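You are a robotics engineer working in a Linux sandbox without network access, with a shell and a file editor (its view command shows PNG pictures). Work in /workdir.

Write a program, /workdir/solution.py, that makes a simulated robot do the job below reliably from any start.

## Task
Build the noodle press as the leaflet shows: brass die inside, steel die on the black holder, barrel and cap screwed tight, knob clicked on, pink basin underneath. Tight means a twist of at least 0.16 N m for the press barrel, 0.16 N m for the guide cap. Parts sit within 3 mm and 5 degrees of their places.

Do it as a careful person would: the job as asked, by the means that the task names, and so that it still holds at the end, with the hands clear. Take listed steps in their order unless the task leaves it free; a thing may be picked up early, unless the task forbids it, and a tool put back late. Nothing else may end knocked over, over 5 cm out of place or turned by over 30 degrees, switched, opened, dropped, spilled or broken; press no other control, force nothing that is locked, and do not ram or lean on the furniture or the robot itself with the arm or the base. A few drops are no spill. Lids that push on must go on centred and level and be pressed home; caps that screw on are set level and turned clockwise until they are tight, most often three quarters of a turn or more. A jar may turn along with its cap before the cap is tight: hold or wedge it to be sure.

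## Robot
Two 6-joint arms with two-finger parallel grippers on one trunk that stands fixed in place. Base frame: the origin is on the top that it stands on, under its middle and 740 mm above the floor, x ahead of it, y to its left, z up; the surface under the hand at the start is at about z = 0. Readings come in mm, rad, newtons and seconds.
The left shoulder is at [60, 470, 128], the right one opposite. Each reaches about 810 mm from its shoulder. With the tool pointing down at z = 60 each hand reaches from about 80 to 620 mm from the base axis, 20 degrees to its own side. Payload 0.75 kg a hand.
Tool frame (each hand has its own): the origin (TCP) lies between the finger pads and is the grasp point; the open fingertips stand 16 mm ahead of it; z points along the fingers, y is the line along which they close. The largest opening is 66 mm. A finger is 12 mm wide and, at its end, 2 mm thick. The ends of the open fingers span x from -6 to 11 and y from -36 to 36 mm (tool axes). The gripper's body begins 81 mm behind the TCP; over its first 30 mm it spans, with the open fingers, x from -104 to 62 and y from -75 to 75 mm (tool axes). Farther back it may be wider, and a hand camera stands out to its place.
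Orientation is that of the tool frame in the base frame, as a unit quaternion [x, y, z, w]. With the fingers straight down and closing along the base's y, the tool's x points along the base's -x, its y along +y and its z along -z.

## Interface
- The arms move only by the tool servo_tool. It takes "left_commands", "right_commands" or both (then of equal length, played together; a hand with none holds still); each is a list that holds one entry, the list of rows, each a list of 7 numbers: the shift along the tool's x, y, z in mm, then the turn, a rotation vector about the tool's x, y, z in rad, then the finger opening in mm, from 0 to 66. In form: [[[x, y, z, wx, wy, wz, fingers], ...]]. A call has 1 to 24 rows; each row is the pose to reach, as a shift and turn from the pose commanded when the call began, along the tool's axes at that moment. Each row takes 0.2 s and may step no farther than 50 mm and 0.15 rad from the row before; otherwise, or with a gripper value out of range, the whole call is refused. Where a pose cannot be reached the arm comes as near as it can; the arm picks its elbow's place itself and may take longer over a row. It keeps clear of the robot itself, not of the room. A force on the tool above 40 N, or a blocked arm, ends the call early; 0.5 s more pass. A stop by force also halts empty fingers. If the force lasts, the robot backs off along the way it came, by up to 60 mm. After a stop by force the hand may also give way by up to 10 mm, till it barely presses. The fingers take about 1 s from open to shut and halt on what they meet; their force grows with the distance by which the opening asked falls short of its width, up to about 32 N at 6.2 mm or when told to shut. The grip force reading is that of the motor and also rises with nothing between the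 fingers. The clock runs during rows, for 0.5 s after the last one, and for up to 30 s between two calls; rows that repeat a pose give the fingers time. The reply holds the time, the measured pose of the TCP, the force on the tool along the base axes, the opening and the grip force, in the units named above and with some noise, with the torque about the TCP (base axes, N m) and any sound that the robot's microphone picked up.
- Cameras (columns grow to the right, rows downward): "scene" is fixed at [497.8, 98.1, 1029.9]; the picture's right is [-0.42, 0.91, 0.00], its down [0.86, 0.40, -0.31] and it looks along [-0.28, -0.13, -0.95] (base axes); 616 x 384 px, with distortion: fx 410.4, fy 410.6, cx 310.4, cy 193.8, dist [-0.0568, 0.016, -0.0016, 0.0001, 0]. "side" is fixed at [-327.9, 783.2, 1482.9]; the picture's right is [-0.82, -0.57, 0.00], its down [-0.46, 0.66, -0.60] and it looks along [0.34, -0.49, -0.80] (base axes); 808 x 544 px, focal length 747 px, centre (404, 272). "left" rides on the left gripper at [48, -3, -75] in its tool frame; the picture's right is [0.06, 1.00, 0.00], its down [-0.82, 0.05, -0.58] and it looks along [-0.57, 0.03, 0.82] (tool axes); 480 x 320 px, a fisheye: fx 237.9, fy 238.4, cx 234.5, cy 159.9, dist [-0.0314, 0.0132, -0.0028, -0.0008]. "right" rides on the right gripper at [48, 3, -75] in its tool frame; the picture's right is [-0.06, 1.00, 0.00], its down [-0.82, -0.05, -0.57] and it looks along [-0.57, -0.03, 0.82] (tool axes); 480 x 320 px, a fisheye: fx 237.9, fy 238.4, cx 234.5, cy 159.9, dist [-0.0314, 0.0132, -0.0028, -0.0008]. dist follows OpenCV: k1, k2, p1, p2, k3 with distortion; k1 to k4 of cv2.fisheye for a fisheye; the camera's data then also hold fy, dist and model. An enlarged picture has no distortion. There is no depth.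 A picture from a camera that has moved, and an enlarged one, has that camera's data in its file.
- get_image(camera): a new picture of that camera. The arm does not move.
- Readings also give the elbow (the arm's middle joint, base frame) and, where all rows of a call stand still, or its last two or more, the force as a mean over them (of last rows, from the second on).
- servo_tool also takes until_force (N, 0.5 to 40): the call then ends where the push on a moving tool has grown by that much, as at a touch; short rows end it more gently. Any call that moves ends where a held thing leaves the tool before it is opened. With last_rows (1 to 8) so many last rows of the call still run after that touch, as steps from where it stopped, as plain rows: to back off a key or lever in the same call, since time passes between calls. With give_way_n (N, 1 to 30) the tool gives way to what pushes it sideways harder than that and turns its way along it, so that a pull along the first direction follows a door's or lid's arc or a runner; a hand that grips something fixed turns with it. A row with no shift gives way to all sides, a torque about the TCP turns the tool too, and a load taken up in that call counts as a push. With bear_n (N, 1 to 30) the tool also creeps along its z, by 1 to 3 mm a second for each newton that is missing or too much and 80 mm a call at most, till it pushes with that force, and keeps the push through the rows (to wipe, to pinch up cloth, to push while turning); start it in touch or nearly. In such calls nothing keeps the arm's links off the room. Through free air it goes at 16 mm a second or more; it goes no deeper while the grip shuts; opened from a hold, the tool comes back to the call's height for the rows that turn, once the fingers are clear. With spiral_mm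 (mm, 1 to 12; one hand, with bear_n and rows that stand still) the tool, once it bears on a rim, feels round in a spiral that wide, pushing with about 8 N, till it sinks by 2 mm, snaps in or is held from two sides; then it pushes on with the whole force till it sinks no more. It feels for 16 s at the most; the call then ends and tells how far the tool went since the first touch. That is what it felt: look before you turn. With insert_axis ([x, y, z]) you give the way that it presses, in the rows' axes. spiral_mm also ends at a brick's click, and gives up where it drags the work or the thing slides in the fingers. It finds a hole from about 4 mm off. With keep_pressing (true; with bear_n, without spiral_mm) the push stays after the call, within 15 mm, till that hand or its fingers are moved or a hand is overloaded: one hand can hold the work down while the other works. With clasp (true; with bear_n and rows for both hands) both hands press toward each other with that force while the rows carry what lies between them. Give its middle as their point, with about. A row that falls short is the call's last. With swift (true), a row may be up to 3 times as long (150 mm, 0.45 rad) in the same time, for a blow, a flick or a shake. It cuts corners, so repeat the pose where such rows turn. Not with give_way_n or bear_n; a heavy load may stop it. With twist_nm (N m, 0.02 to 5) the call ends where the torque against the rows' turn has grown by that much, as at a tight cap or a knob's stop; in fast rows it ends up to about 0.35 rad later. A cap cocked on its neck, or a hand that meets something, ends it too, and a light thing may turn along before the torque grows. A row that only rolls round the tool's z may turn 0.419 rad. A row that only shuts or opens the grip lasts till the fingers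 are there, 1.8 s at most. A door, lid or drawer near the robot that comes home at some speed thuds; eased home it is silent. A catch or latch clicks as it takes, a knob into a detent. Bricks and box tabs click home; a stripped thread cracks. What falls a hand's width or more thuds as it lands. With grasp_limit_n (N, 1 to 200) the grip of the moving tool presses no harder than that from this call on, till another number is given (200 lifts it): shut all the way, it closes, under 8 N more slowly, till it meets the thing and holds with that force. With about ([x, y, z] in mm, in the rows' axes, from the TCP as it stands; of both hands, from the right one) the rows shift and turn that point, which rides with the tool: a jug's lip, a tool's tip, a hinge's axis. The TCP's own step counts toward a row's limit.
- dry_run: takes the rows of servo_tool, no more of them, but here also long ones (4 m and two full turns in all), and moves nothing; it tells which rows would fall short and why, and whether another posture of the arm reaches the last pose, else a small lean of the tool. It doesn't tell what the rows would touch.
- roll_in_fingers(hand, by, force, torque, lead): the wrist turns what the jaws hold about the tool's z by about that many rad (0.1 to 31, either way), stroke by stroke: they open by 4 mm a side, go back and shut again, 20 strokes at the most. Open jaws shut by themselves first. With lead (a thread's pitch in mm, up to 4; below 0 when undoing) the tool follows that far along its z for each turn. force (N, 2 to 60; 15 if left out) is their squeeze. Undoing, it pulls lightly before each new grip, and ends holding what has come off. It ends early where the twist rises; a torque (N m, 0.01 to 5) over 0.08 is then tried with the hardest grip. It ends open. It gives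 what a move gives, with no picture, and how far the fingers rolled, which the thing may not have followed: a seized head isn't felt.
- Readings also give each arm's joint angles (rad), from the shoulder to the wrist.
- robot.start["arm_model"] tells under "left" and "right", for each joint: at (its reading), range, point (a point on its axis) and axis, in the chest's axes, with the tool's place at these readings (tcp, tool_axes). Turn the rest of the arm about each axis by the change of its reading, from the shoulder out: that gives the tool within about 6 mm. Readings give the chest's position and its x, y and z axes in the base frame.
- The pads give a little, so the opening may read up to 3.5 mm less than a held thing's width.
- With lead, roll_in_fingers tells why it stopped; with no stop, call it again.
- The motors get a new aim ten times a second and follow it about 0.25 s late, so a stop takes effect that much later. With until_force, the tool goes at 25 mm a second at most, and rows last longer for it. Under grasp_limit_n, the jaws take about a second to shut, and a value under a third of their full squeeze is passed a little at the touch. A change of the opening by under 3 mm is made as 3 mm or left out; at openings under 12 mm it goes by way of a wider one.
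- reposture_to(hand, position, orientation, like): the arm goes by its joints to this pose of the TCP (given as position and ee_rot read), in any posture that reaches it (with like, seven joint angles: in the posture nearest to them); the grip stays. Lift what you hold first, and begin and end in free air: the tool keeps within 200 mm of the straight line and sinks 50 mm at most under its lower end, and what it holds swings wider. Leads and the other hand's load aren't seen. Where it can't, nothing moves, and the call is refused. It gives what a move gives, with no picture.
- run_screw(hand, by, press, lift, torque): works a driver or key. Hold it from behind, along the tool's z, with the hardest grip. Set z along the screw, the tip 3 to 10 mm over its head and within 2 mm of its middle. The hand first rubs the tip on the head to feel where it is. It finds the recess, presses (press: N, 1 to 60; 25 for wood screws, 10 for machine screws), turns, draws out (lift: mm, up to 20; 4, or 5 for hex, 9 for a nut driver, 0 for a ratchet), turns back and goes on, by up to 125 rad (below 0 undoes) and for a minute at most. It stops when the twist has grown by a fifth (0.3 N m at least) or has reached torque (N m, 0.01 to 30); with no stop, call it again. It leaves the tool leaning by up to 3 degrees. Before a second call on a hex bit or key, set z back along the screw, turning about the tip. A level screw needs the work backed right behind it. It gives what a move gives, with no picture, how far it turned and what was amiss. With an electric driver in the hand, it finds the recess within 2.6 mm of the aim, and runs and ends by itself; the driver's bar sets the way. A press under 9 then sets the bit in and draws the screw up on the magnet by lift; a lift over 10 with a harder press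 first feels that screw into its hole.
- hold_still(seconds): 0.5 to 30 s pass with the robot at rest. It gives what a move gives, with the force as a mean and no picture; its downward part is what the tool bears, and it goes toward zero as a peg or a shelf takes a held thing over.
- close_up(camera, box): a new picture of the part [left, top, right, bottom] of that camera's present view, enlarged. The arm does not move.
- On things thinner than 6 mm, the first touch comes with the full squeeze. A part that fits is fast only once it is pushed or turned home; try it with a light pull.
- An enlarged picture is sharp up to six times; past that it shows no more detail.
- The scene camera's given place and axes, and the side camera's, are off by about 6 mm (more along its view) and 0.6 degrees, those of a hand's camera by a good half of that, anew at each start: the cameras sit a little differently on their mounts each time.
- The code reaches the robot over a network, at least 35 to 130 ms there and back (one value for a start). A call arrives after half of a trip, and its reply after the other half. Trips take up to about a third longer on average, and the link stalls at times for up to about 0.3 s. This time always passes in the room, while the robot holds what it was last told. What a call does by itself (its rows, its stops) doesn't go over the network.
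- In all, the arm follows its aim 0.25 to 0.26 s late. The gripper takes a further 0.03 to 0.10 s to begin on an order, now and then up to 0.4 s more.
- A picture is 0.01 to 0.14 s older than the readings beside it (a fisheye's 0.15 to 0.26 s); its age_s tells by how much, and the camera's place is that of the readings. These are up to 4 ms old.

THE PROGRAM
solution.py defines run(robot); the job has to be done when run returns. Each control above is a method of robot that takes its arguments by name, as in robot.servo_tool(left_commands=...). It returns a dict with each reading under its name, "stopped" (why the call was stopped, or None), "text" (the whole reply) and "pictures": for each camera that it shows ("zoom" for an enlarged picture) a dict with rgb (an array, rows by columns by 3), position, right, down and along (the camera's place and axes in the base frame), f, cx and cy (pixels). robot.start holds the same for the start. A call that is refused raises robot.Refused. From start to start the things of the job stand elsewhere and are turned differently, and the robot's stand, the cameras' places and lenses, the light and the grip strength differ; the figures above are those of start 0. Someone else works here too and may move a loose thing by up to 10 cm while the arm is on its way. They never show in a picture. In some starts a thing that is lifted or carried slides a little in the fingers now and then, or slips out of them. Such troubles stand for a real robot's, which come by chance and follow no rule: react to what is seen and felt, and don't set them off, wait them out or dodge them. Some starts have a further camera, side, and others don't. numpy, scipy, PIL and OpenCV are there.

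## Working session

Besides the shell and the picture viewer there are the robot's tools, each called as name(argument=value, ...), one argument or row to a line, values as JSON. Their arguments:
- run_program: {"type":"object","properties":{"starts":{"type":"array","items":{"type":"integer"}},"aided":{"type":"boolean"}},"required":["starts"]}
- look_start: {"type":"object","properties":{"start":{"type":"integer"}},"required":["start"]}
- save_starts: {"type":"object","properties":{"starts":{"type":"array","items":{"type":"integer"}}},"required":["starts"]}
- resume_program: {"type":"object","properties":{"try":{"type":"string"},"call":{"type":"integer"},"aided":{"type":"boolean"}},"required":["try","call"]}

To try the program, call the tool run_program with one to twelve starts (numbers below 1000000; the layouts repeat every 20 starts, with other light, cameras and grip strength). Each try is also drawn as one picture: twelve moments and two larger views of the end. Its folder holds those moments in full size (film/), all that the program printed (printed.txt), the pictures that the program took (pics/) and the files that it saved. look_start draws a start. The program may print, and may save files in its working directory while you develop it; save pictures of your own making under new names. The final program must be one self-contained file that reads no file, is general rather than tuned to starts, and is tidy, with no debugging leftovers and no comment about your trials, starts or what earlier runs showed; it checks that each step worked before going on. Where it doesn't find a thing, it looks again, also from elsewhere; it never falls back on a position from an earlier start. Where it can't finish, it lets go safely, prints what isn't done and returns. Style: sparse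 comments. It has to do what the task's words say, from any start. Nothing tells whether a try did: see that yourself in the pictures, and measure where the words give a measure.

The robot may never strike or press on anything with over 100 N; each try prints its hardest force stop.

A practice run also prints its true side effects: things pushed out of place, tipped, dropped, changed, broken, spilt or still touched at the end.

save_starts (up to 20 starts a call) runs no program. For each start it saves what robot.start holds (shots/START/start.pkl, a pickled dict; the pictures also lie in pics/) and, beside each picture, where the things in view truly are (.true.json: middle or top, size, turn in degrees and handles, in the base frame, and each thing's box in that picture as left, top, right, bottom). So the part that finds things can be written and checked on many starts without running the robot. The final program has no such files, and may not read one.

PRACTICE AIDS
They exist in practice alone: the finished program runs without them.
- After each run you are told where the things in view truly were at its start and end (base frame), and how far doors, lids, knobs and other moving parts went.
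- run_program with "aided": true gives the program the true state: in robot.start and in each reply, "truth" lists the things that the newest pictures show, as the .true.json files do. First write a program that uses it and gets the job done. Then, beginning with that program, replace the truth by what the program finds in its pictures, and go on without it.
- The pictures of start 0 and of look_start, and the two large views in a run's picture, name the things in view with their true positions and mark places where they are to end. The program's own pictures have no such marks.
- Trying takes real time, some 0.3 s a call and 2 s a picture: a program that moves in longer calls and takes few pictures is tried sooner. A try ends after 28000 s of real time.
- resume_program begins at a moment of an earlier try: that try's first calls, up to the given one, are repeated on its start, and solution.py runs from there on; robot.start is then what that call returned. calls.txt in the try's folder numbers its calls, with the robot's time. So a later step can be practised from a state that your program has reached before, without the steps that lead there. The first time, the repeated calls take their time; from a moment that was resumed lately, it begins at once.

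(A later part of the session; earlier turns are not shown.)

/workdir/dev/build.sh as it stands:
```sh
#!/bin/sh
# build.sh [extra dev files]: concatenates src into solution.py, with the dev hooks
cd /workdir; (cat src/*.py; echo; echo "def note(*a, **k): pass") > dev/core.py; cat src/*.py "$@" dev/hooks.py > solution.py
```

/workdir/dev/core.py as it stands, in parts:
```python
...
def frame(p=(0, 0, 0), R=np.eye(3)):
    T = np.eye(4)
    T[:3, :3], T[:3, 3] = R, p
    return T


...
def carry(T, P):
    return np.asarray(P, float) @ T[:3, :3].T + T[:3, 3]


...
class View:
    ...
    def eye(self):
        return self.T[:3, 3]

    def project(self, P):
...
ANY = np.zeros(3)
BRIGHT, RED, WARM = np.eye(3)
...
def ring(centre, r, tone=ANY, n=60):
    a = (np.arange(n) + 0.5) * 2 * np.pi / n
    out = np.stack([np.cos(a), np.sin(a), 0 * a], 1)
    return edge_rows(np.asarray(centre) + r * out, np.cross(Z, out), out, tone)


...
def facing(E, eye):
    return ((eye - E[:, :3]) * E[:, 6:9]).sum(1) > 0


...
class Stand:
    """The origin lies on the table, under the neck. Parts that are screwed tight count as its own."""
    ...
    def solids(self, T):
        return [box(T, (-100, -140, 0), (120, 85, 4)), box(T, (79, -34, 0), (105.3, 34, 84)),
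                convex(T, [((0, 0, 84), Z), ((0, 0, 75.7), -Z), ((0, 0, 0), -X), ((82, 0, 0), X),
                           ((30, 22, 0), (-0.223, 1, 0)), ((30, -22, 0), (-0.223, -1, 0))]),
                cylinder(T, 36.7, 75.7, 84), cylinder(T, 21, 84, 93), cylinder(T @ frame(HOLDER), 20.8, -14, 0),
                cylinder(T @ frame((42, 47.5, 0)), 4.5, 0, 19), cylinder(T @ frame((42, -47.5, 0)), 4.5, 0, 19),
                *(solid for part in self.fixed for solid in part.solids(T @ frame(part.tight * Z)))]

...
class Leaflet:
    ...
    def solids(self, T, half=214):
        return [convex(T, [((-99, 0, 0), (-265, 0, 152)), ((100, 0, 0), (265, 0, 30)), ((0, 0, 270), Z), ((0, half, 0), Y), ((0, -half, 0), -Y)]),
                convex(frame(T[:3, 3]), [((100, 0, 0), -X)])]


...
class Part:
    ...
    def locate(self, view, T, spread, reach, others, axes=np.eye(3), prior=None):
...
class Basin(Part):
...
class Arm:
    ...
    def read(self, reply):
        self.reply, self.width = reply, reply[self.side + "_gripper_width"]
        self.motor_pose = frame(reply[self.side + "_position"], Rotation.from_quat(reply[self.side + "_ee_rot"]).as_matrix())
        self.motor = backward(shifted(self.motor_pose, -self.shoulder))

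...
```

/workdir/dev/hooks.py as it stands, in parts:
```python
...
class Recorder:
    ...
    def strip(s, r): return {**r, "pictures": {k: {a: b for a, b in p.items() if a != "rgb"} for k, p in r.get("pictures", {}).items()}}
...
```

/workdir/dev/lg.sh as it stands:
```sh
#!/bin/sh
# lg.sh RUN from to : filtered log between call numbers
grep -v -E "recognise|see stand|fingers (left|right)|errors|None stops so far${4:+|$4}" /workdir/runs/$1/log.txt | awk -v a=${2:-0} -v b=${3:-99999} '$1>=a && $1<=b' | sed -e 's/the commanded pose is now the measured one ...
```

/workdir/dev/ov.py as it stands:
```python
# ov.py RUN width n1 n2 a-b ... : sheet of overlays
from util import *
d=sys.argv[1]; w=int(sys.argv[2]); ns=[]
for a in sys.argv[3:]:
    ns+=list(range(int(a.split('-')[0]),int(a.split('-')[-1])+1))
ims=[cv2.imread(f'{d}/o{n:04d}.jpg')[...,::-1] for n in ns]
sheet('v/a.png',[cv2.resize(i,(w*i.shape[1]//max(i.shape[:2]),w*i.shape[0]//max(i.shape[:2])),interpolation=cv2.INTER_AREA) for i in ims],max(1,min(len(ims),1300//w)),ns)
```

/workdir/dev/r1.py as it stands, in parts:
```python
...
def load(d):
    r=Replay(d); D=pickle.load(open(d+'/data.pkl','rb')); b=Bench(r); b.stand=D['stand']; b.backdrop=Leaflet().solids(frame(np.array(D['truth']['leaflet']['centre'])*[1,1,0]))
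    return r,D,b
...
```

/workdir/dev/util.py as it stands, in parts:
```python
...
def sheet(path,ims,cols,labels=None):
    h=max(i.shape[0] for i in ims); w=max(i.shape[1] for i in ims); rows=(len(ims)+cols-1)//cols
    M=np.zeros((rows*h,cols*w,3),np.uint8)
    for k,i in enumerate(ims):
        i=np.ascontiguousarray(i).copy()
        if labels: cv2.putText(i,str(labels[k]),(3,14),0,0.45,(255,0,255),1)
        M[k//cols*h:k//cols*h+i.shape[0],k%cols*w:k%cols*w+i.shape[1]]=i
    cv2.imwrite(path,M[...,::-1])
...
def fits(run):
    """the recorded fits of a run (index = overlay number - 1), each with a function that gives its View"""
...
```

```bash
cd /workdir && cut -c1-200 runs/040_start120/printed.txt; W=200 sh dev/lg.sh 040_start120 0 99999 "sight|measure" | grep -n -E "PLAN|TROUBLE|GATE|TRUTH|inspect|FELT" | tail -50 | cut -c1-200
```

```text
80 the basin slipped out of the fingers (injected at [227. 141. 122.])
150 the basin doesn't sit right
200 the basin doesn't sit right
249 the basin doesn't sit right
296 the basin doesn't sit right
352 the steel die slipped out of the fingers (injected at [359. -46.  42.])
465 not found: steel die
575 not found: steel die
686 not found: steel die
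746 the brass die is not where it should be
962 the cap slipped out of the fingers (injected at [314. -16. 246.])
1123 the cap is caught on its way down
1172 the cap is caught on its way down
1340 the cap is caught on its way down
1387 the cap is caught on its way down
1434 the cap is caught on its way down
1490 the cap is not seen in the fingers
1540 the cap is caught on its way down
Stopped: the cap is caught on its way down
Not done: cap, knob
152:1080 GATE 8 False [ 0.63 -0.77  6.67] 0.63 [3.6, 4.0, 6.0]
154:1084 GATE 8 True [-2.99 -3.08  6.62] 0.93 [-0.6, -6.1, -0.8]
157:1099 GATE 8 False [1.3  3.53 6.21] 0.63 [-1.8, -2.7, 2.4]
159:1103 GATE 8 True [-1.22 -2.68  6.22] 0.26 [2.8, 10.8, 5.3]
162:1117 GATE 8 False [ 0.33 -0.69  6.39] 0.21 [2.8, 4.3, 3.1]
164:1121 GATE 8 True [-1.81 -4.06  6.31] 0.25 [-1.0, -0.4, 2.2]
165:1121 TROUBLE the cap is caught on its way down
166:1122 TRUTH {'name': 'guide cap', 'centre': [315.0, 54.0, 181.0], 'yaw': 74.0, 'tilt': 180, 'foot_top_z': [171.0, 192.0]}
167:1133 PLAN cap right 45.00 41
171:1165 GATE 65 False [-0.1  -0.48 53.37] 0.26 [-3.2, -2.5, -4.5]
173:1170 FELT 211.01 [322.58  64.85 210.56]
174:1170 TROUBLE the cap is caught on its way down
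175:1171 TRUTH {'name': 'guide cap', 'centre': [317.0, 58.0, 222.0], 'yaw': 100.0, 'tilt': 178, 'foot_top_z': [210.0, 234.0]}
176:1182 PLAN cap right 30.00 41
180:1222 GATE 65 False [ 1.11  0.82 60.07] 1.06 [3.0, 4.6, 2.7]
181:1227 GATE 65 True [0.47 0.62 2.81] 4.09 [-2.7, -4.9, -2.1]
184:1243 GATE 8 False [-3.23 -2.58  8.38] 0.43 [-0.3, 0.7, -0.8]
186:1248 GATE 8 True [-5.58 -8.09  8.69] 1.50 [5.8, 12.9, 6.1]
189:1262 GATE 8 False [1.26 2.56 7.16] 1.87 [0.0, -0.1, 4.2]
191:1266 GATE 8 True [-0.8  -3.55  7.12] 1.95 [3.0, 1.8, 11.1]
194:1279 GATE 8 False [-0.02  2.57  7.69] 0.51 [-1.7, -2.8, 2.3]
196:1283 GATE 8 True [1.57 4.62 6.85] 1.15 [1.7, 0.6, 11.0]
200:1300 GATE 8 False [-0.7   0.91  6.11] 0.12 [2.1, 3.3, 2.2]
202:1304 GATE 8 True [-1.93  6.07  6.53] 0.38 [3.0, 3.6, 4.9]
205:1316 GATE 8 False [0.79 6.23 6.67] 0.54 [3.4, 4.6, 3.8]
207:1320 GATE 8 True [0.41 0.93 6.52] 0.29 [-2.4, -3.4, 7.9]
210:1334 GATE 8 False [-1.21 -0.83  6.7 ] 0.68 [-3.3, -4.7, -2.7]
212:1338 GATE 8 True [-1.95 -1.99  6.12] 0.83 [3.3, 5.8, 6.0]
213:1338 TROUBLE the cap is caught on its way down
214:1339 TRUTH {'name': 'guide cap', 'centre': [314.0, 55.0, 181.0], 'yaw': 68.0, 'tilt': 180, 'foot_top_z': [171.0, 192.0]}
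215:1350 PLAN cap right 45.00 41
218:1380 GATE 65 False [ 0.49  0.74 53.26] 0.37 [2.2, 3.6, -1.3]
220:1385 FELT 210.18 [322.48  64.71 209.94]
221:1385 TROUBLE the cap is caught on its way down
222:1386 TRUTH {'name': 'guide cap', 'centre': [317.0, 58.0, 222.0], 'yaw': 89.0, 'tilt': 177, 'foot_top_z': [210.0, 234.0]}
223:1397 PLAN cap right 30.00 41
226:1429 GATE 65 False [-1.19  0.88 59.87] 1.04 [-3.1, -4.3, -4.0]
228:1432 FELT 222.87 [322.94  62.61 222.89]
229:1432 TROUBLE the cap is caught on its way down
230:1433 TRUTH {'name': 'guide cap', 'centre': [314.0, 54.0, 239.0], 'yaw': 50.0, 'tilt': 178, 'foot_top_z': [227.0, 250.0]}
231:1444 PLAN cap right 30.00 41
235:1479 GATE 65 False [-0.08 -1.11 60.38] 1.11 [-4.1, -9.2, -5.0]
236:1484 GATE 65 True [ 2.88  9.12 60.59] 28.05 [-4.2, -6.6, -3.5]
237:1488 TROUBLE the cap is not seen in the fingers
238:1489 TRUTH {'name': 'guide cap', 'centre': [316.0, 55.0, 232.0], 'yaw': 79.0, 'tilt': 134, 'foot_top_z': [203.0, 260.0]}
239:1500 PLAN cap right 30.00 41
242:1533 GATE 65 False [ 4.09  0.86 51.3 ] 2.22 [2.5, 7.6, 1.0]
244:1538 FELT 210.14 [323.61  63.18 209.52]
245:1538 TROUBLE the cap is caught on its way down
246:1539 TRUTH {'name': 'guide cap', 'centre': [316.0, 58.0, 222.0], 'yaw': -81.0, 'tilt': 178, 'foot_top_z': [210.0, 234.0]}
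```

```bash
cd /workdir && for r in runs/037_* runs/038_* runs/040_start120 runs/040_start122 runs/040_start124; do echo "$(basename $r | cut -c5-) $(grep -E 'PLAN basin' $r/log.txt | head -1| cut -d' ' -f4-5) $(grep -E 'inspect basin' $r/log.txt | sed -e 's/ inspect basin//; s/  */ /g' | cut -d' ' -f2- | sed -e 's/\] .*/]/' | tr '\n' ' ')"; done; W=150 sh dev/lg.sh 040_start120 110 152 "sight"
```

```text
start47 left 19.65 [0.79 1.16 0.11] [ 0.44 0.31 -0.21] 
start50 left 17.00 [ 0.12 0.88 -0.25] [ 0.2 -0.03 -0.29] 
start52 left 17.00 [-0.22 0.66 0.09] [-0.23 0.87 -0.08] 
start54 left 17.00 [ 0.08 1.43 -0.25] [ 0.84 0.99 -1.4 ] 
start57 left 17.00 [ 0.73 -0.51 0.29] [-0.15 0.78 -0.02] 
start78 left 19.65 [0.3 1.6 0.04] [ 0.45 1.11 -1.33] 
start100 left 17.00 [1.71 0.6 0.17] [ 0.1 1.17 -0.22] 
start101 left 19.65 [0.72 0.61 0.12] [ 0.47 -0.3 -1.2 ] 
start102 left 17.00 [-0.67 0.69 -0.18] [ 0.19 0.11 -0.62] 
start103 left 17.00 [ 0.79 -1.02 0.5 ] [ 0.08 -1.08 -0.88] 
start104 left 19.65 [-0.75 2.58 -0.3 ] [-1.01 2.18 -0.62] [ 0.65 2.49 -0.08] [ 0.12 1.9 -0.28] [-0.73 -0.13 -1.08] 
start105 left 34.09 
start106 left 17.00 [-0.06 0.11 -0.55] [-0.2 -0.11 -0.3 ] 
start108 left 17.00 [0.6 0.96 0.19] [ 0.33 -0.08 -0.22] 
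start109 left 17.00 [ 0.83 -0.28 -0.52] [-0.12 0.32 -0.13] 
start111 left 17.00 [-0.68 0.8 0.27] [-0.54 0.14 -0.4 ] 
start113 left 17.00 [-0.74 -0.35 0.1 ] [-0.71 -1.07 -0.29] 
start119 left 17.00 [ 0.22 0.84 -0.61] [ 0.45 0.37 -0.7 ] 
start120 left 17.00 [ 1.16 2.12 -0.1 ] [ 0.29 2.53 -0.39] [0.26 4.82 0.02] [ 0.01 4.1 -0.43] [-0.37 6.16 -0.42] [-0.23 6.18 -0.26] [ 0.01 5.78 -0.32] [-1.84 4.77 -0.21] [-1.99 4.4 -0.56] [-3.92 4.24 -0.82] [ 0.3 1.12 -0.39] 
start122 left 17.00 [ 0.71 1.06 -0.53] [ 1.08 -1.42 0.15] 
start124 left 19.65 [1.08 1.26 1.07] 
116 measure basin 0.88 [-0.03 -0.28 -0.34] [-0.24 -0.01 -0.  ] #72
116 off [-0.09 -0.04 -1.3 ] 0.19
120 measure basin 0.90 [-1.51 -0.06  0.14] [ 0.11  1.31 -0.01] #74
120 GATE 3 False [-1.12 -1.88 -1.81] 1.19 [-4.2, 3.4, -0.7]
123 measure basin 0.90 [-0.19 -0.21 -0.33] [-0.12  0.23  0.  ] #76
123 off [-1.44 -2.12 -1.99] 1.49
128 measure basin 0.84 [ 0.86 -0.43 -0.61] [-0.48 -1.05  0.  ] #78
128 off [ 1.27 -0.81 -0.79] 0.95
134 measure basin 0.77 [ 0.67 -1.29  0.41] [1.68 0.15 0.  ] #80
134 off [ 1.37 -0.34  0.02] 1.87
138 measure basin 0.78 [0.09 0.08 0.24] [ 0.05 -0.17 -0.  ] #82
138 off [ 0.6  -0.91 -0.74] 0.54
144 measure basin 0.91 [0.91 3.06 0.76] [-0.59  0.46 -0.  ] #84
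144 inspect basin [ 1.16  2.12 -0.1 ] 0.26
148 measure basin 0.92 [0.1  3.5  0.47] [-0.49  0.16 -0.  ] #86
148 inspect basin [ 0.29  2.53 -0.39] 0.19
148 TROUBLE the basin doesn't sit right
149 TRUTH {'name': 'noodle basin', 'centre': [317.0, 62.0, 28.0], 'yaw': -34.0, 'tilt': 0, 'foot_top_z': [4.0, 51.0]}
149 PLAN basin left 17.00 31
152 measure basin 0.84 [-0.59 -0.02 -0.06] [-0.04  0.25 -0.  ] #87
```

```bash
cd /workdir && W=150 sh dev/lg.sh 040_start120 149 250 "XXX" | sed -e 's/  */ /g' | head -70
```

```text
149 TRUTH {'name': 'noodle basin', 'centre': [317.0, 62.0, 28.0], 'yaw': -34.0, 'tilt': 0, 'foot_top_z': [4.0, 51.0]}
149 PLAN basin left 17.00 31
152 measure basin 0.84 [-0.59 -0.02 -0.06] [-0.04 0.25 -0. ] #87
155 measure basin 0.83 [-0.12 -0.07 0.15] [-0.09 0.08 -0. ] #88
158 measure basin 0.85 [-0.05 -0.18 0.04] [0.01 0.04 0. ] #89
161 gripped 3.20 30.10 [ 0.45 -0.39 0.03]
164 measure basin 0.61 [ 0.09 -0.72 -0.25] [ 0.6 -2.42 -0.01] #90
165 measure basin 0.76 [-1.23 -1.27 -4.07] [ 1.99 -0.69 -0. ] #91
167 sight 0.84 [-0.08 0.31 -0.3 ] [-0.09 0.01 0.04] 2 #92
168 measure basin 0.77 [ 0.1 -0.11 -0.18] [0.04 0.03 0. ] #93
168 off [-1.26 3.41 0.1 ] 2.39
172 sight 0.81 [0.14 0.07 0.18] [-0.04 -0. -0.01] 2 #94
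173 measure basin 0.79 [-0.1 0.12 -0.31] [ 0.35 -0.15 0. ] #95
173 off [-0.27 0.79 -3.52] 0.72
177 sight 0.80 [-0.05 -0.34 0.27] [-0.03 0. 0.02] 2 #96
178 measure basin 0.76 [0.17 0.16 0.29] [ 0.14 -0.29 -0. ] #97
178 off [ 0.03 0.56 -0.72] 0.68
181 sight 0.85 [-0.18 0.48 -0.32] [-0.12 -0.04 0.01] 2 #98
182 measure basin 0.80 [-0.15 0.08 0.33] [-0.42 0.26 -0. ] #99
182 GATE 3 False [-0.25 -1.53 -1.4 ] 0.28 [-3.2, 2.9, -1.0]
184 sight 0.86 [ 0.02 -0.04 -0.05] [-0.06 0.01 0.03] 2 #100
185 measure basin 0.80 [-0.01 -0.07 -0.05] [-0.03 0.02 -0. ] #101
185 off [-0.32 -1.61 -1.43] 0.31
188 sight 0.81 [0.22 0.08 0.33] [-0.02 -0.04 0.02] 2 #102
189 measure basin 0.75 [-0.22 0.06 0.12] [-0.4 0.25 -0. ] #103
189 off [-0.39 -0.35 -1.89] 0.30
194 sight 0.83 [-0.23 -1.01 -0.65] [0.04 0.12 0.01] 2 #104
195 measure basin 0.79 [0.58 4.83 2.04] [ 0.02 0.19 -0. ] #105
195 inspect basin [0.26 4.82 0.02] 0.18
197 sight 0.95 [0.56 0.08 0.22] [0.17 0.02 0.09] 1 #106
198 measure basin 0.93 [0.35 4.09 1.59] [-0.09 0.05 -0. ] #107
198 inspect basin [ 0.01 4.1 -0.43] 0.28
198 TROUBLE the basin doesn't sit right
199 TRUTH {'name': 'noodle basin', 'centre': [317.0, 64.0, 28.0], 'yaw': -36.0, 'tilt': 0, 'foot_top_z': [4.0, 51.0]}
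199 PLAN basin left 17.00 31
202 measure basin 0.81 [-0.3 0.45 -0.16] [ 0.07 0.17 -0. ] #108
205 measure basin 0.86 [ 0.59 -0.25 0.39] [-0.01 0.1 -0. ] #109
208 measure basin 0.86 [-0.34 -0.59 -0.05] [-0.13 0.07 -0. ] #110
210 gripped 4.60 29.90 [0.83 0.03 0.92]
213 measure basin 0.80 [ 4.02 -2.2 -2.32] [ 1.14 -0.78 -0.02] #111
215 sight 0.88 [-0.18 -0.2 -0.11] [0.01 0.03 0.02] 2 #112
216 measure basin 0.81 [-0.1 -0.4 -0.51] [-0.15 0.19 0.01] #113
216 off [0.57 4.08 1.74] 1.63
220 sight 0.86 [0.23 0.03 0.14] [ 0.01 0. -0. ] 2 #114
221 measure basin 0.81 [-0. -0.09 -0.42] [0.08 0.19 0. ] #115
221 off [-0.61 0.64 -1.22] 0.51
224 sight 0.86 [-0.07 0.14 0.29] [-0.08 -0.05 -0. ] 2 #116
225 measure basin 0.82 [-0.1 -0.25 -0.22] [-0.37 0.11 -0. ] #117
225 GATE 3 False [ 1.06 -2.2 -2.3 ] 0.60 [1.4, -1.5, 1.3]
227 sight 0.88 [-0.11 0.08 -0.17] [-0.02 0.01 0.01] 2 #118
228 measure basin 0.81 [-0.05 -0.11 -0.12] [-0.06 0.14 -0. ] #119
228 off [ 1.08 -2.43 -2.24] 0.61
231 sight 0.91 [0.47 0.01 0.34] [-0.1 -0.12 0.07] 2 #120
232 measure basin 0.80 [ 0.22 -0.02 0.03] [ 0.02 -0.16 -0. ] #121
232 off [ 0.41 0.86 -1.73] 0.32
237 sight 0.90 [-0.42 -0.63 -0.77] [ 0.1 0.18 -0.03] 2 #122
238 measure basin 0.88 [-0.34 5.33 1.27] [-0.21 0.44 0. ] #123
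238 inspect basin [-0.37 6.16 -0.42] 0.19
241 sight 0.87 [ 0. -0.3 0.32] [0.04 0.01 0.12] 2 #124
242 measure basin 0.97 [-0.16 5.38 1.42] [-0.09 0.23 0. ] #125
242 inspect basin [-0.23 6.18 -0.26] 0.08
246 sight 0.82 [-1.56 0.05 0.51] [0.01 0.12 0.25] 2 #126
247 measure basin 0.96 [0.09 4.95 1.37] [-0.2 0.19 -0. ] #127
247 inspect basin [ 0.01 5.78 -0.32] 0.07
247 TROUBLE the basin doesn't sit right
248 TRUTH {'name': 'noodle basin', 'centre': [317.0, 66.0, 28.0], 'yaw': -35.0, 'tilt': 0, 'foot_top_z': [4.0, 51.0]}
248 PLAN basin left 17.00 31
```

```bash
cd /workdir && cat dev/calls.py | head -30; python dev/calls.py runs/040_start120 229 236 | cut -c1-230; python dev/calls.py runs/040_start120 186 192 | cut -c1-230
```

```text
from util import *
d=sys.argv[1]; c=pickle.load(open(d+'/calls.pkl','rb'))
a,b=(int(sys.argv[2]),int(sys.argv[3])) if len(sys.argv)>3 else (len(c)-int(sys.argv[2]),len(c))
for i in range(a,min(b,len(c))):
    n,kw,r=c[i]
    side='left' if 'left_commands' in kw or kw.get('hand')=='left' else 'right'
    o={k:(np.round(v,2).tolist() if not isinstance(v,str) else v) for k,v in kw.items() if 'commands' not in k}
    if side+'_commands' in kw: rows=kw[side+'_commands'][0]; o['rows']=(len(rows),np.round(rows[-1],2).tolist())
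    print(i,n,side[0],o)
    if isinstance(r,str): print('   REFUSED',r); continue
    if side+'_position' in r:
        print('   t',r['t'],r[side+'_position'],'F',r[side+'_wrist_force'],'M',r[side+'_moment'],'w',r[side+'_gripper_width'],r[side+'_finger_force'],*( ['q',r[side+'_joint angles']] if 'q' in sys.argv else []))
        x=[l for l in r['text'].split('\n') if not l.startswith(('t:','left_','right_','chest','left joints','right joints'))]
        if x or r['stopped']: print('   >>',r['stopped'],'|',' / '.join(x)[:420])
    elif n=='dry_run': print('   ',r['text'][:400])
229 servo_tool l {'rows': (4, [0.16, -1.63, -4.67, -0.01, -0.0, 0.01, 0.0])}
   t 226.8 [318.2, 129.2, 51.3] F [1.6, -1.4, -1.4] M [0.2, 0.05, -0.07] w 4.3 29.9
230 get_image r {'camera': 'left'}
231 close_up r {'camera': 'left', 'box': [0.0, 4.0, 316.0, 320.0]}
232 close_up r {'camera': 'left', 'box': [0.0, 0.0, 287.41, 287.41]}
233 servo_tool l {'rows': (4, [-0.69, 0.55, 0.6, -0.0, -0.0, 0.0, 0.0])}
   t 228.5 [318.5, 129.1, 51.4] F [0.1, -1.3, -2.6] M [0.15, -0.04, 0.0] w 4.3 30.4
234 servo_tool l {'rows': (2, [0.0, 0.0, 0.0, 0.0, 0.0, 0.0, 17.0])}
   t 229.7 [317.4, 129.8, 51.2] F [-3.2, 1.4, -1.7] M [-0.01, -0.04, 0.05] w 17.3 0.0
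235 servo_tool l {'rows': (6, [1.98, -0.59, -29.09, -0.0, 0.01, 0.0, 17.0])}
   t 231.4 [315.6, 140.2, 79.7] F [-1.5, 1.0, 0.3] M [0.1, 0.08, 0.03] w 17.3 0.1
186 servo_tool l {'rows': (4, [0.02, -0.6, -1.58, -0.01, -0.01, 0.01, 0.0])}
   t 196.6 [334.3, 124.6, 49.2] F [-2.6, 2.2, -1.1] M [-0.08, -0.12, -0.03] w 3.2 30.2
187 get_image r {'camera': 'left'}
188 close_up r {'camera': 'left', 'box': [0.0, 0.0, 316.0, 316.0]}
189 close_up r {'camera': 'left', 'box': [0.0, 0.0, 294.09, 294.09]}
190 servo_tool l {'rows': (4, [-0.16, -0.19, -0.4, -0.0, 0.0, -0.0, 0.0])}
   t 198.3 [334.5, 124.9, 49.2] F [-2.6, 1.7, -2.4] M [-0.08, -0.05, -0.03] w 3.2 30.3
191 servo_tool l {'rows': (2, [0.0, 0.0, 0.0, 0.0, 0.0, 0.0, 17.0])}
   t 199.5 [334.7, 124.4, 49.5] F [-0.7, 1.0, -2.1] M [-0.06, -0.08, 0.02] w 17.3 0.0
```

```bash
cd /workdir && python dev/ov.py runs/040_start120 430 120 121 123
```

```text
(no output)
```

View /workdir/v/a.png

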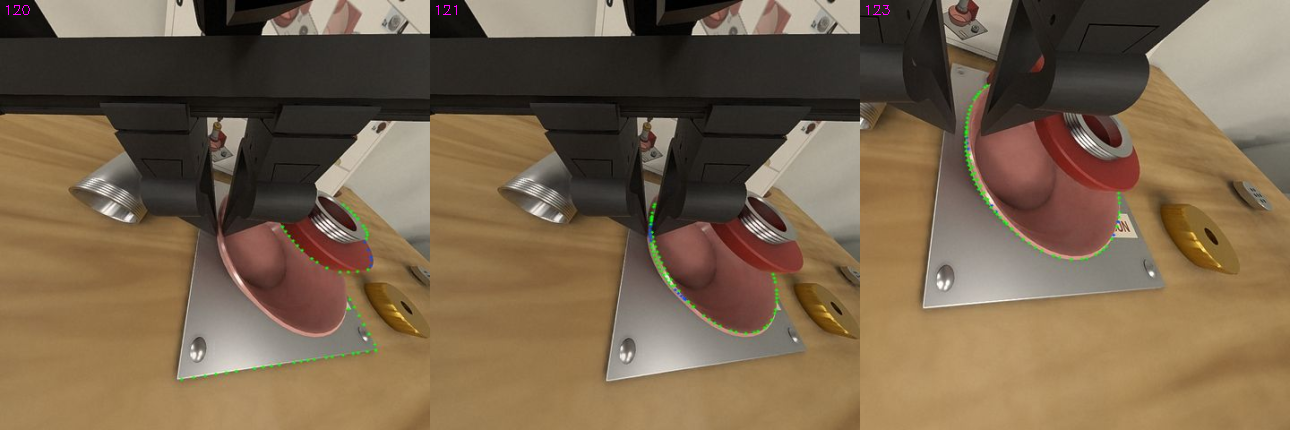

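```bash
cd /workdir && cat > /tmp/a.py <<'E'
import pickle,sys
L=pickle.load(open(f'/workdir/runs/{sys.argv[1]}/calls.pkl','rb'))
for i in range(int(sys.argv[2]),int(sys.argv[3])):
    r=L[i][2]
    print(i,L[i][0],[(t['centre'],t['tilt'],t['yaw']) for t in r.get('truth',[]) if 'basin' in t['name']], r.get('left_position'), r.get('left_gripper_width'))
print([ (t['name'],t['centre']) for t in L[0][2]['truth']])
E
python /tmp/a.py 040_start120 222 238
```

```text
222 servo_tool [([317.0, 63.0, 28.0], 0, -35.0)] [319.0, 126.7, 50.0] 4.3
223 get_image [([317.0, 63.0, 28.0], 0, -35.0)] None None
224 close_up [([317.0, 63.0, 28.0], 0, -35.0)] None None
225 close_up [([317.0, 63.0, 28.0], 0, -35.0)] None None
226 get_image [([317.0, 63.0, 28.0], 0, -35.0)] None None
227 close_up [([317.0, 63.0, 28.0], 0, -35.0)] None None
228 close_up [([317.0, 63.0, 28.0], 0, -35.0)] None None
229 servo_tool [([317.0, 66.0, 28.0], 1, -36.0)] [318.2, 129.2, 51.3] 4.3
230 get_image [([317.0, 66.0, 28.0], 1, -36.0)] None None
231 close_up [([317.0, 66.0, 28.0], 1, -35.0)] None None
232 close_up [([317.0, 66.0, 28.0], 1, -35.0)] None None
233 servo_tool [([317.0, 66.0, 28.0], 1, -35.0)] [318.5, 129.1, 51.4] 4.3
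234 servo_tool [([317.0, 66.0, 28.0], 0, -35.0)] [317.4, 129.8, 51.2] 17.3
235 servo_tool [([317.0, 66.0, 28.0], 0, -35.0)] [315.6, 140.2, 79.7] 17.3
236 get_image [([317.0, 66.0, 28.0], 0, -35.0)] None None
237 close_up [([317.0, 66.0, 28.0], 0, -35.0)] None None
[('noodle basin', [194.0, 246.0, 24.0]), ('fine die', [108.0, -89.0, 8.0]), ('coarse die', [309.0, -384.0, 8.0]), ('press plunger', [37.0, -164.0, 63.0]), ('press barrel', [363.0, 224.0, 27.0]), ('guide cap', [256.0, -160.0, 11.0]), ('wooden knob', [528.0, -245.0, 18.0]), ('leaflet', [561.0, 34.0, 133.0])]
```

```bash
cd /workdir && sh dev/build.sh && cat > /tmp/a.py <<'E'
import sys; sys.path.insert(0,'/workdir/dev')
from util import *
F=fits('040_start120'); b=Basin(); ims=[]
for n in (121,123,125):
    f=F[n-1]; v=f['view'](); T=f['pose']
    im=cv2.resize(v.rgb,None,fx=2,fy=2,interpolation=cv2.INTER_CUBIC)
    for r,z,c in ((70,46.5,(0,255,0)),(67,46.5,(0,0,255))):
        for u in v.project(carry(T,ring((0,0,z),r,n=70)[:,:3])): cv2.circle(im,tuple(int(x) for x in (u+.5)*2),1,c,-1)
    c=(v.project(carry(T,46*Z))*2).astype(int); im=cv2.copyMakeBorder(im,300,300,300,300,0)[c[1]+300-215:c[1]+300+215,c[0]+300-215:c[0]+300+215] if n!=125 else cv2.resize(im,(430,430))
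    ims.append(im[::-1,::-1])
sheet('v/a.png',ims,3)
E
python /tmp/a.py
```

```text
(no output)
```

View /workdir/v/a.png

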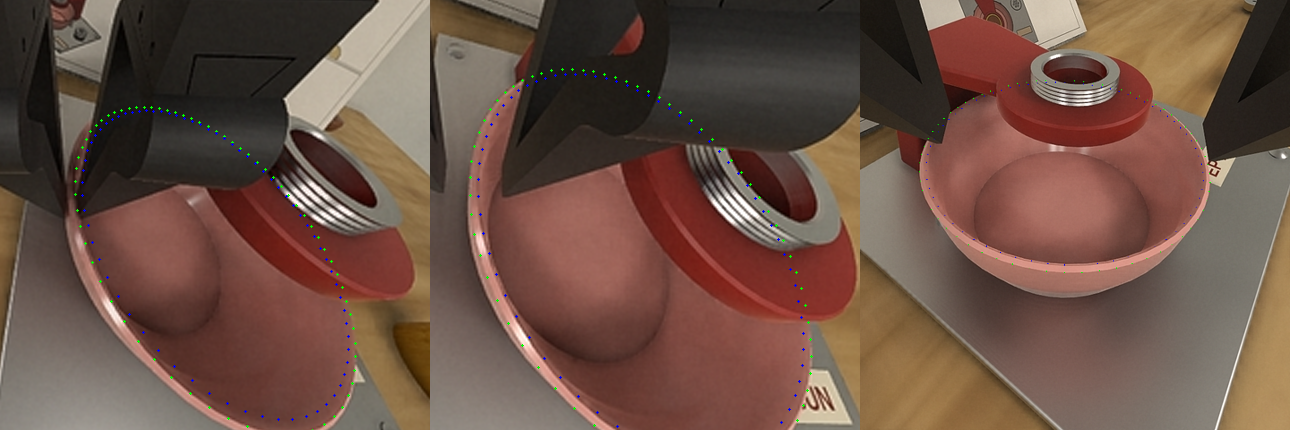

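```bash
cd /workdir && cat > /tmp/a.py <<'E'
import sys; sys.path.insert(0,'/workdir/dev')
from util import *
class B1(Basin):
    def marks(s,eye): return [ring(46.5*Z,67,ANY,100)] if eye[2]>47 else []
class B2(B1): tone=RED
class B3(Basin): tone=RED
models=[Basin(),B1(),B2(),B3()]; out=[]
for run in sorted(glob.glob('runs/03[78]_*')+['runs/040_start120']):
    F=fits(run[5:]); log=open(run+'/log.txt').read()
    st=[l for l in log.split('\n') if ' stand [' in l][0]; stand=frame([float(x) for x in st.split('[')[1].strip(' ]').split()])
    M=[f for f in F if f['name']=='basin' and f['kind']=='measure']
    for a,b in zip(M,M[1:]):
        if a['held']=='basin' and b['held'] is None and b['n']-a['n']<8 and abs(b['pose'][1,3]-stand[1,3])<9:
            v=a['view'](); vb=b['view'](); row=[]
            for m in models:
                o=[*Stand().solids(stand)]
                T=a['pose']; 
                for _ in range(2): s=m.locate(v,T,[3,2,3,0.03,0.08,0.03],4,o,a['tool'][:3,:3]); T=s.pose
                r=m.locate(vb,b['pose'],[4,4,3,.04,.04,.04],8,o)
                row+=[*(carry(s.pose,35*Z)-carry(r.pose,35*Z))[:2],s.share,r.share]
            out.append(row); print(run[9:],np.array(row).round(1))
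out=np.array(out); print(out.mean(0)); print(out.std(0))
E
python /tmp/a.py
```

```text
start47 [-0.8 -1.4  0.9  0.9 -1.  -1.5  0.7  0.6 -1.9 -3.9  0.5  0.6 -1.3 -2.9  0.6  0.7]
start50 [-0.5 -1.   0.7  0.8 -0.4 -0.8  0.6  0.7 -0.1 -0.9  0.5  0.5  0.2 -1.4  0.8  0.7]
start52 [ 0.3 -0.7  0.9  0.9  1.2 -1.3  0.7  0.7  0.2 -1.4  0.6  0.5 -0.  -1.9  0.7  0.6]
start54 [ 0.4 -1.1  0.9  0.9  0.4 -1.1  0.6  0.5  0.3 -1.5  0.6  0.5  0.3 -1.3  0.8  0.8]
start57 [-1.   0.1  0.9  0.9 -1.   0.1  0.8  0.7 -1.  -0.9  0.7  0.5 -1.2 -1.3  0.7  0.7]
start100 [-1.  -1.2  0.9  0.9 -3.5  0.3  0.6  0.6 -2.9 -2.7  0.5  0.6 -1.  -1.4  0.8  0.9]
start101 [-0.2 -0.7  0.8  0.8 -0.5 -0.7  0.7  0.7 -2.7 -2.4  0.5  0.5  0.7 -0.3  0.8  0.7]
start102 [ 0.5 -1.2  0.9  0.8  0.5 -1.3  0.8  0.6 -0.3 -3.   0.5  0.6  0.3 -5.1  0.7  0.7]
start103 [-1.2  0.8  0.9  0.8 -1.4  0.5  0.7  0.7 -3.2 -2.5  0.5  0.5  0.2 -2.3  0.6  0.7]
start104 [ 0.7 -2.6  1.   0.9  0.7 -2.6  0.7  0.6 -0.3 -1.   0.6  0.6 -0.1 -1.3  0.8  0.8]
start104 [-0.2 -3.   0.9  1.  -0.2 -2.9  0.7  0.6 -0.6 -1.3  0.5  0.6 -2.3 -3.2  0.7  0.9]
start106 [ 0.  -0.6  0.8  0.9 -0.6 -0.7  0.6  0.7  0.  -1.3  0.5  0.6 -0.5 -2.   0.6  0.8]
start108 [-1.2 -0.6  0.9  0.9 -1.7 -1.2  0.7  0.6 -2.5 -0.5  0.6  0.7 -0.7 -3.4  0.7  0.8]
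start109 [-1.1 -0.1  0.9  1.  -4.   1.2  0.6  0.7 -1.4 -0.6  0.6  0.7 -1.4 -0.3  0.8  0.9]
start111 [-0.2 -1.3  0.8  0.9 -0.2 -1.4  0.7  0.7 -0.6 -2.4  0.6  0.5 -1.  -3.3  0.6  0.7]
start113 [ 0.1 -0.   0.8  0.9  0.  -0.2  0.7  0.7 -0.7 -2.1  0.6  0.6 -0.4 -1.6  0.7  0.8]
start119 [-0.1 -0.7  0.9  0.9  1.3 -1.5  0.6  0.6  0.4 -1.3  0.5  0.5  0.1 -1.1  0.7  0.7]
start120 [-0.7 -3.3  0.8  0.9 -1.7 -1.9  0.7  0.6 -1.3 -1.3  0.6  0.7 -0.9 -3.9  0.8  0.9]
start120 [-0.7 -5.3  0.8  0.8 -2.1 -0.7  0.6  0.6 -2.4 -5.2  0.5  0.5 -0.  -4.3  0.7  0.6]
start120 [ 0.5 -5.4  0.8  0.9 -0.6 -1.9  0.7  0.6 -0.  -3.6  0.6  0.5  0.5 -6.1  0.6  0.7]
start120 [ 1.4 -5.3  0.8  0.9  0.2 -1.8  0.7  0.6 -0.2 -6.   0.6  0.5  1.4 -5.8  0.6  0.7]
start120 [ 0.1 -0.9  0.9  0.8  0.2 -1.2  0.7  0.7  0.3 -1.   0.6  0.6  0.8 -0.2  0.7  0.7]
[-0.23 -1.62  0.86  0.87 -0.65 -1.03  0.68  0.64 -0.96 -2.13  0.57  0.56 -0.3  -2.47  0.7   0.74]
[0.68 1.75 0.07 0.05 1.31 0.96 0.05 0.05 1.13 1.43 0.05 0.06 0.85 1.7  0.07 0.08]
```

```bash
cd /workdir && cat > /tmp/a.py <<'E'
import sys; sys.path.insert(0,'/workdir/dev')
from util import *
def mk(r,tone,z=46.5):
    class B1(Basin):
        def marks(s,eye):
            E=ring(z*Z,r,tone,160); return [E[facing(E,eye)]] if eye[2]>47 else []
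    return B1()
models=[Basin(),mk(67,ANY),mk(67,-BRIGHT),mk(66.6,-BRIGHT),mk(67.4,-BRIGHT)]; out=[]
for run in sorted(glob.glob('runs/03[78]_*')+['runs/040_start120']):
    F=fits(run[5:]); log=open(run+'/log.txt').read()
    st=[l for l in log.split('\n') if ' stand [' in l][0]; stand=frame([float(x) for x in st.split('[')[1].strip(' ]').split()])
    M=[f for f in F if f['name']=='basin' and f['kind']=='measure']
    for a,b in zip(M,M[1:]):
        if a['held']=='basin' and b['held'] is None and b['n']-a['n']<8 and abs(b['pose'][1,3]-stand[1,3])<9:
            v=a['view'](); vb=b['view'](); row=[]
            for m in models:
                o=[*Stand().solids(stand)]
                T=a['pose']; 
                for _ in range(2): s=m.locate(v,T,[3,2,3,0.03,0.08,0.03],4,o,a['tool'][:3,:3]); T=s.pose
                r=m.locate(vb,b['pose'],[4,4,3,.04,.04,.04],8,o)
                row+=[*(carry(s.pose,35*Z)-carry(b['pose'],35*Z))[:2],s.share,r.share]
            out.append(row)
            if '120' in run or '104' in run: print(run[9:],np.array(row).round(1))
out=np.array(out); print(out.mean(0)); print(out.std(0))
E
python /tmp/a.py
```

```text
start104 [ 0.7 -2.6  1.   0.9  0.6 -2.6  0.8  0.8  0.6 -2.7  0.8  0.8  0.6 -2.7  0.8  0.7  0.5 -0.5  0.9  0.8]
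start104 [-0.2 -2.9  0.9  1.  -0.2 -2.9  0.8  0.7 -0.3 -3.   0.7  0.7 -0.2 -3.   0.7  0.8 -0.3 -0.7  0.8  0.8]
start120 [-0.7 -3.2  0.8  0.9 -1.8 -1.9  0.8  0.7 -1.4 -1.4  0.8  0.6 -2.2 -2.1  0.7  0.6 -0.8 -0.6  0.9  0.8]
start120 [-0.7 -5.2  0.8  0.8 -1.  -1.8  0.7  0.7 -1.4 -2.5  0.7  0.7 -1.1 -1.9  0.7  0.7 -1.  -1.8  0.7  0.7]
start120 [ 0.5 -5.4  0.8  0.9 -0.7 -2.   0.8  0.6 -0.5 -1.7  0.8  0.7 -0.7 -2.2  0.8  0.7 -0.4 -1.3  0.8  0.8]
start120 [ 1.4 -5.3  0.8  0.9  0.1 -1.8  0.8  0.7  0.2 -1.7  0.8  0.6  0.1 -1.9  0.7  0.7  0.2 -1.5  0.8  0.8]
start120 [ 0.1 -0.9  0.9  0.8  0.1 -1.1  0.8  0.7  0.1 -0.9  0.8  0.7  0.2 -1.3  0.8  0.7 -0.  -0.6  0.8  0.8]
[-0.26 -1.54  0.86  0.87 -0.58 -1.23  0.77  0.71 -0.42 -1.16  0.73  0.7  -0.43 -1.26  0.68  0.67 -0.4  -0.64  0.8   0.78]
[0.78 1.75 0.07 0.05 0.82 0.78 0.06 0.07 0.73 0.9  0.06 0.06 0.8  0.95 0.07 0.07 0.68 0.62 0.05 0.04]
```

```bash
cd /workdir && sed -i 's/^models=.*; out=\[\]/models=[mk(67.4,-BRIGHT),mk(67.7,-BRIGHT),mk(68,-BRIGHT),mk(68.3,-BRIGHT),mk(67.7,ANY)]; out=[]/' /tmp/a.py && python /tmp/a.py | tail -9
```

```text
start104 [ 0.5 -0.5  0.9  0.8  0.7 -0.3  0.9  0.8  0.3 -0.3  0.9  0.8  0.3 -0.4  0.9  0.8  0.7 -0.4  0.9  0.8]
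start104 [-0.3 -0.7  0.8  0.8 -0.1 -0.7  0.9  0.8 -0.4 -0.6  0.9  0.8 -0.3 -0.6  0.9  0.8 -0.1 -0.7  0.9  0.8]
start120 [-0.8 -0.6  0.9  0.8 -1.3 -0.7  0.9  0.9 -1.2 -0.6  0.8  0.9 -1.2 -0.7  0.8  0.9 -1.3 -0.7  0.9  0.9]
start120 [-1.  -1.8  0.7  0.7 -0.5 -1.   0.7  0.8 -0.7 -5.3  0.6  0.8 -0.7 -5.3  0.6  0.8 -0.9 -1.7  0.7  0.8]
start120 [-0.4 -1.3  0.8  0.8 -0.4 -1.1  0.8  0.8 -0.4 -1.1  0.8  0.9 -0.4 -1.3  0.7  0.8 -0.5 -1.5  0.8  0.8]
start120 [ 0.2 -1.5  0.8  0.8  0.2 -1.4  0.8  0.8  0.2 -1.4  0.7  0.8  0.2 -1.6  0.6  0.8  0.1 -1.8  0.9  0.8]
start120 [-0.  -0.6  0.8  0.8 -0.2 -0.1  0.8  0.8 -0.2 -0.   0.8  0.8  0.1 -0.6  0.7  0.7 -0.2 -0.1  0.8  0.8]
[-0.4  -0.64  0.8   0.78 -0.32 -0.45  0.82  0.79 -0.34 -0.62  0.79  0.79 -0.33 -0.68  0.72  0.74 -0.38 -0.56  0.83  0.8 ]
[0.68 0.62 0.05 0.04 0.68 0.58 0.06 0.05 0.65 1.17 0.08 0.06 0.7  1.2  0.09 0.08 0.68 0.65 0.05 0.05]
```

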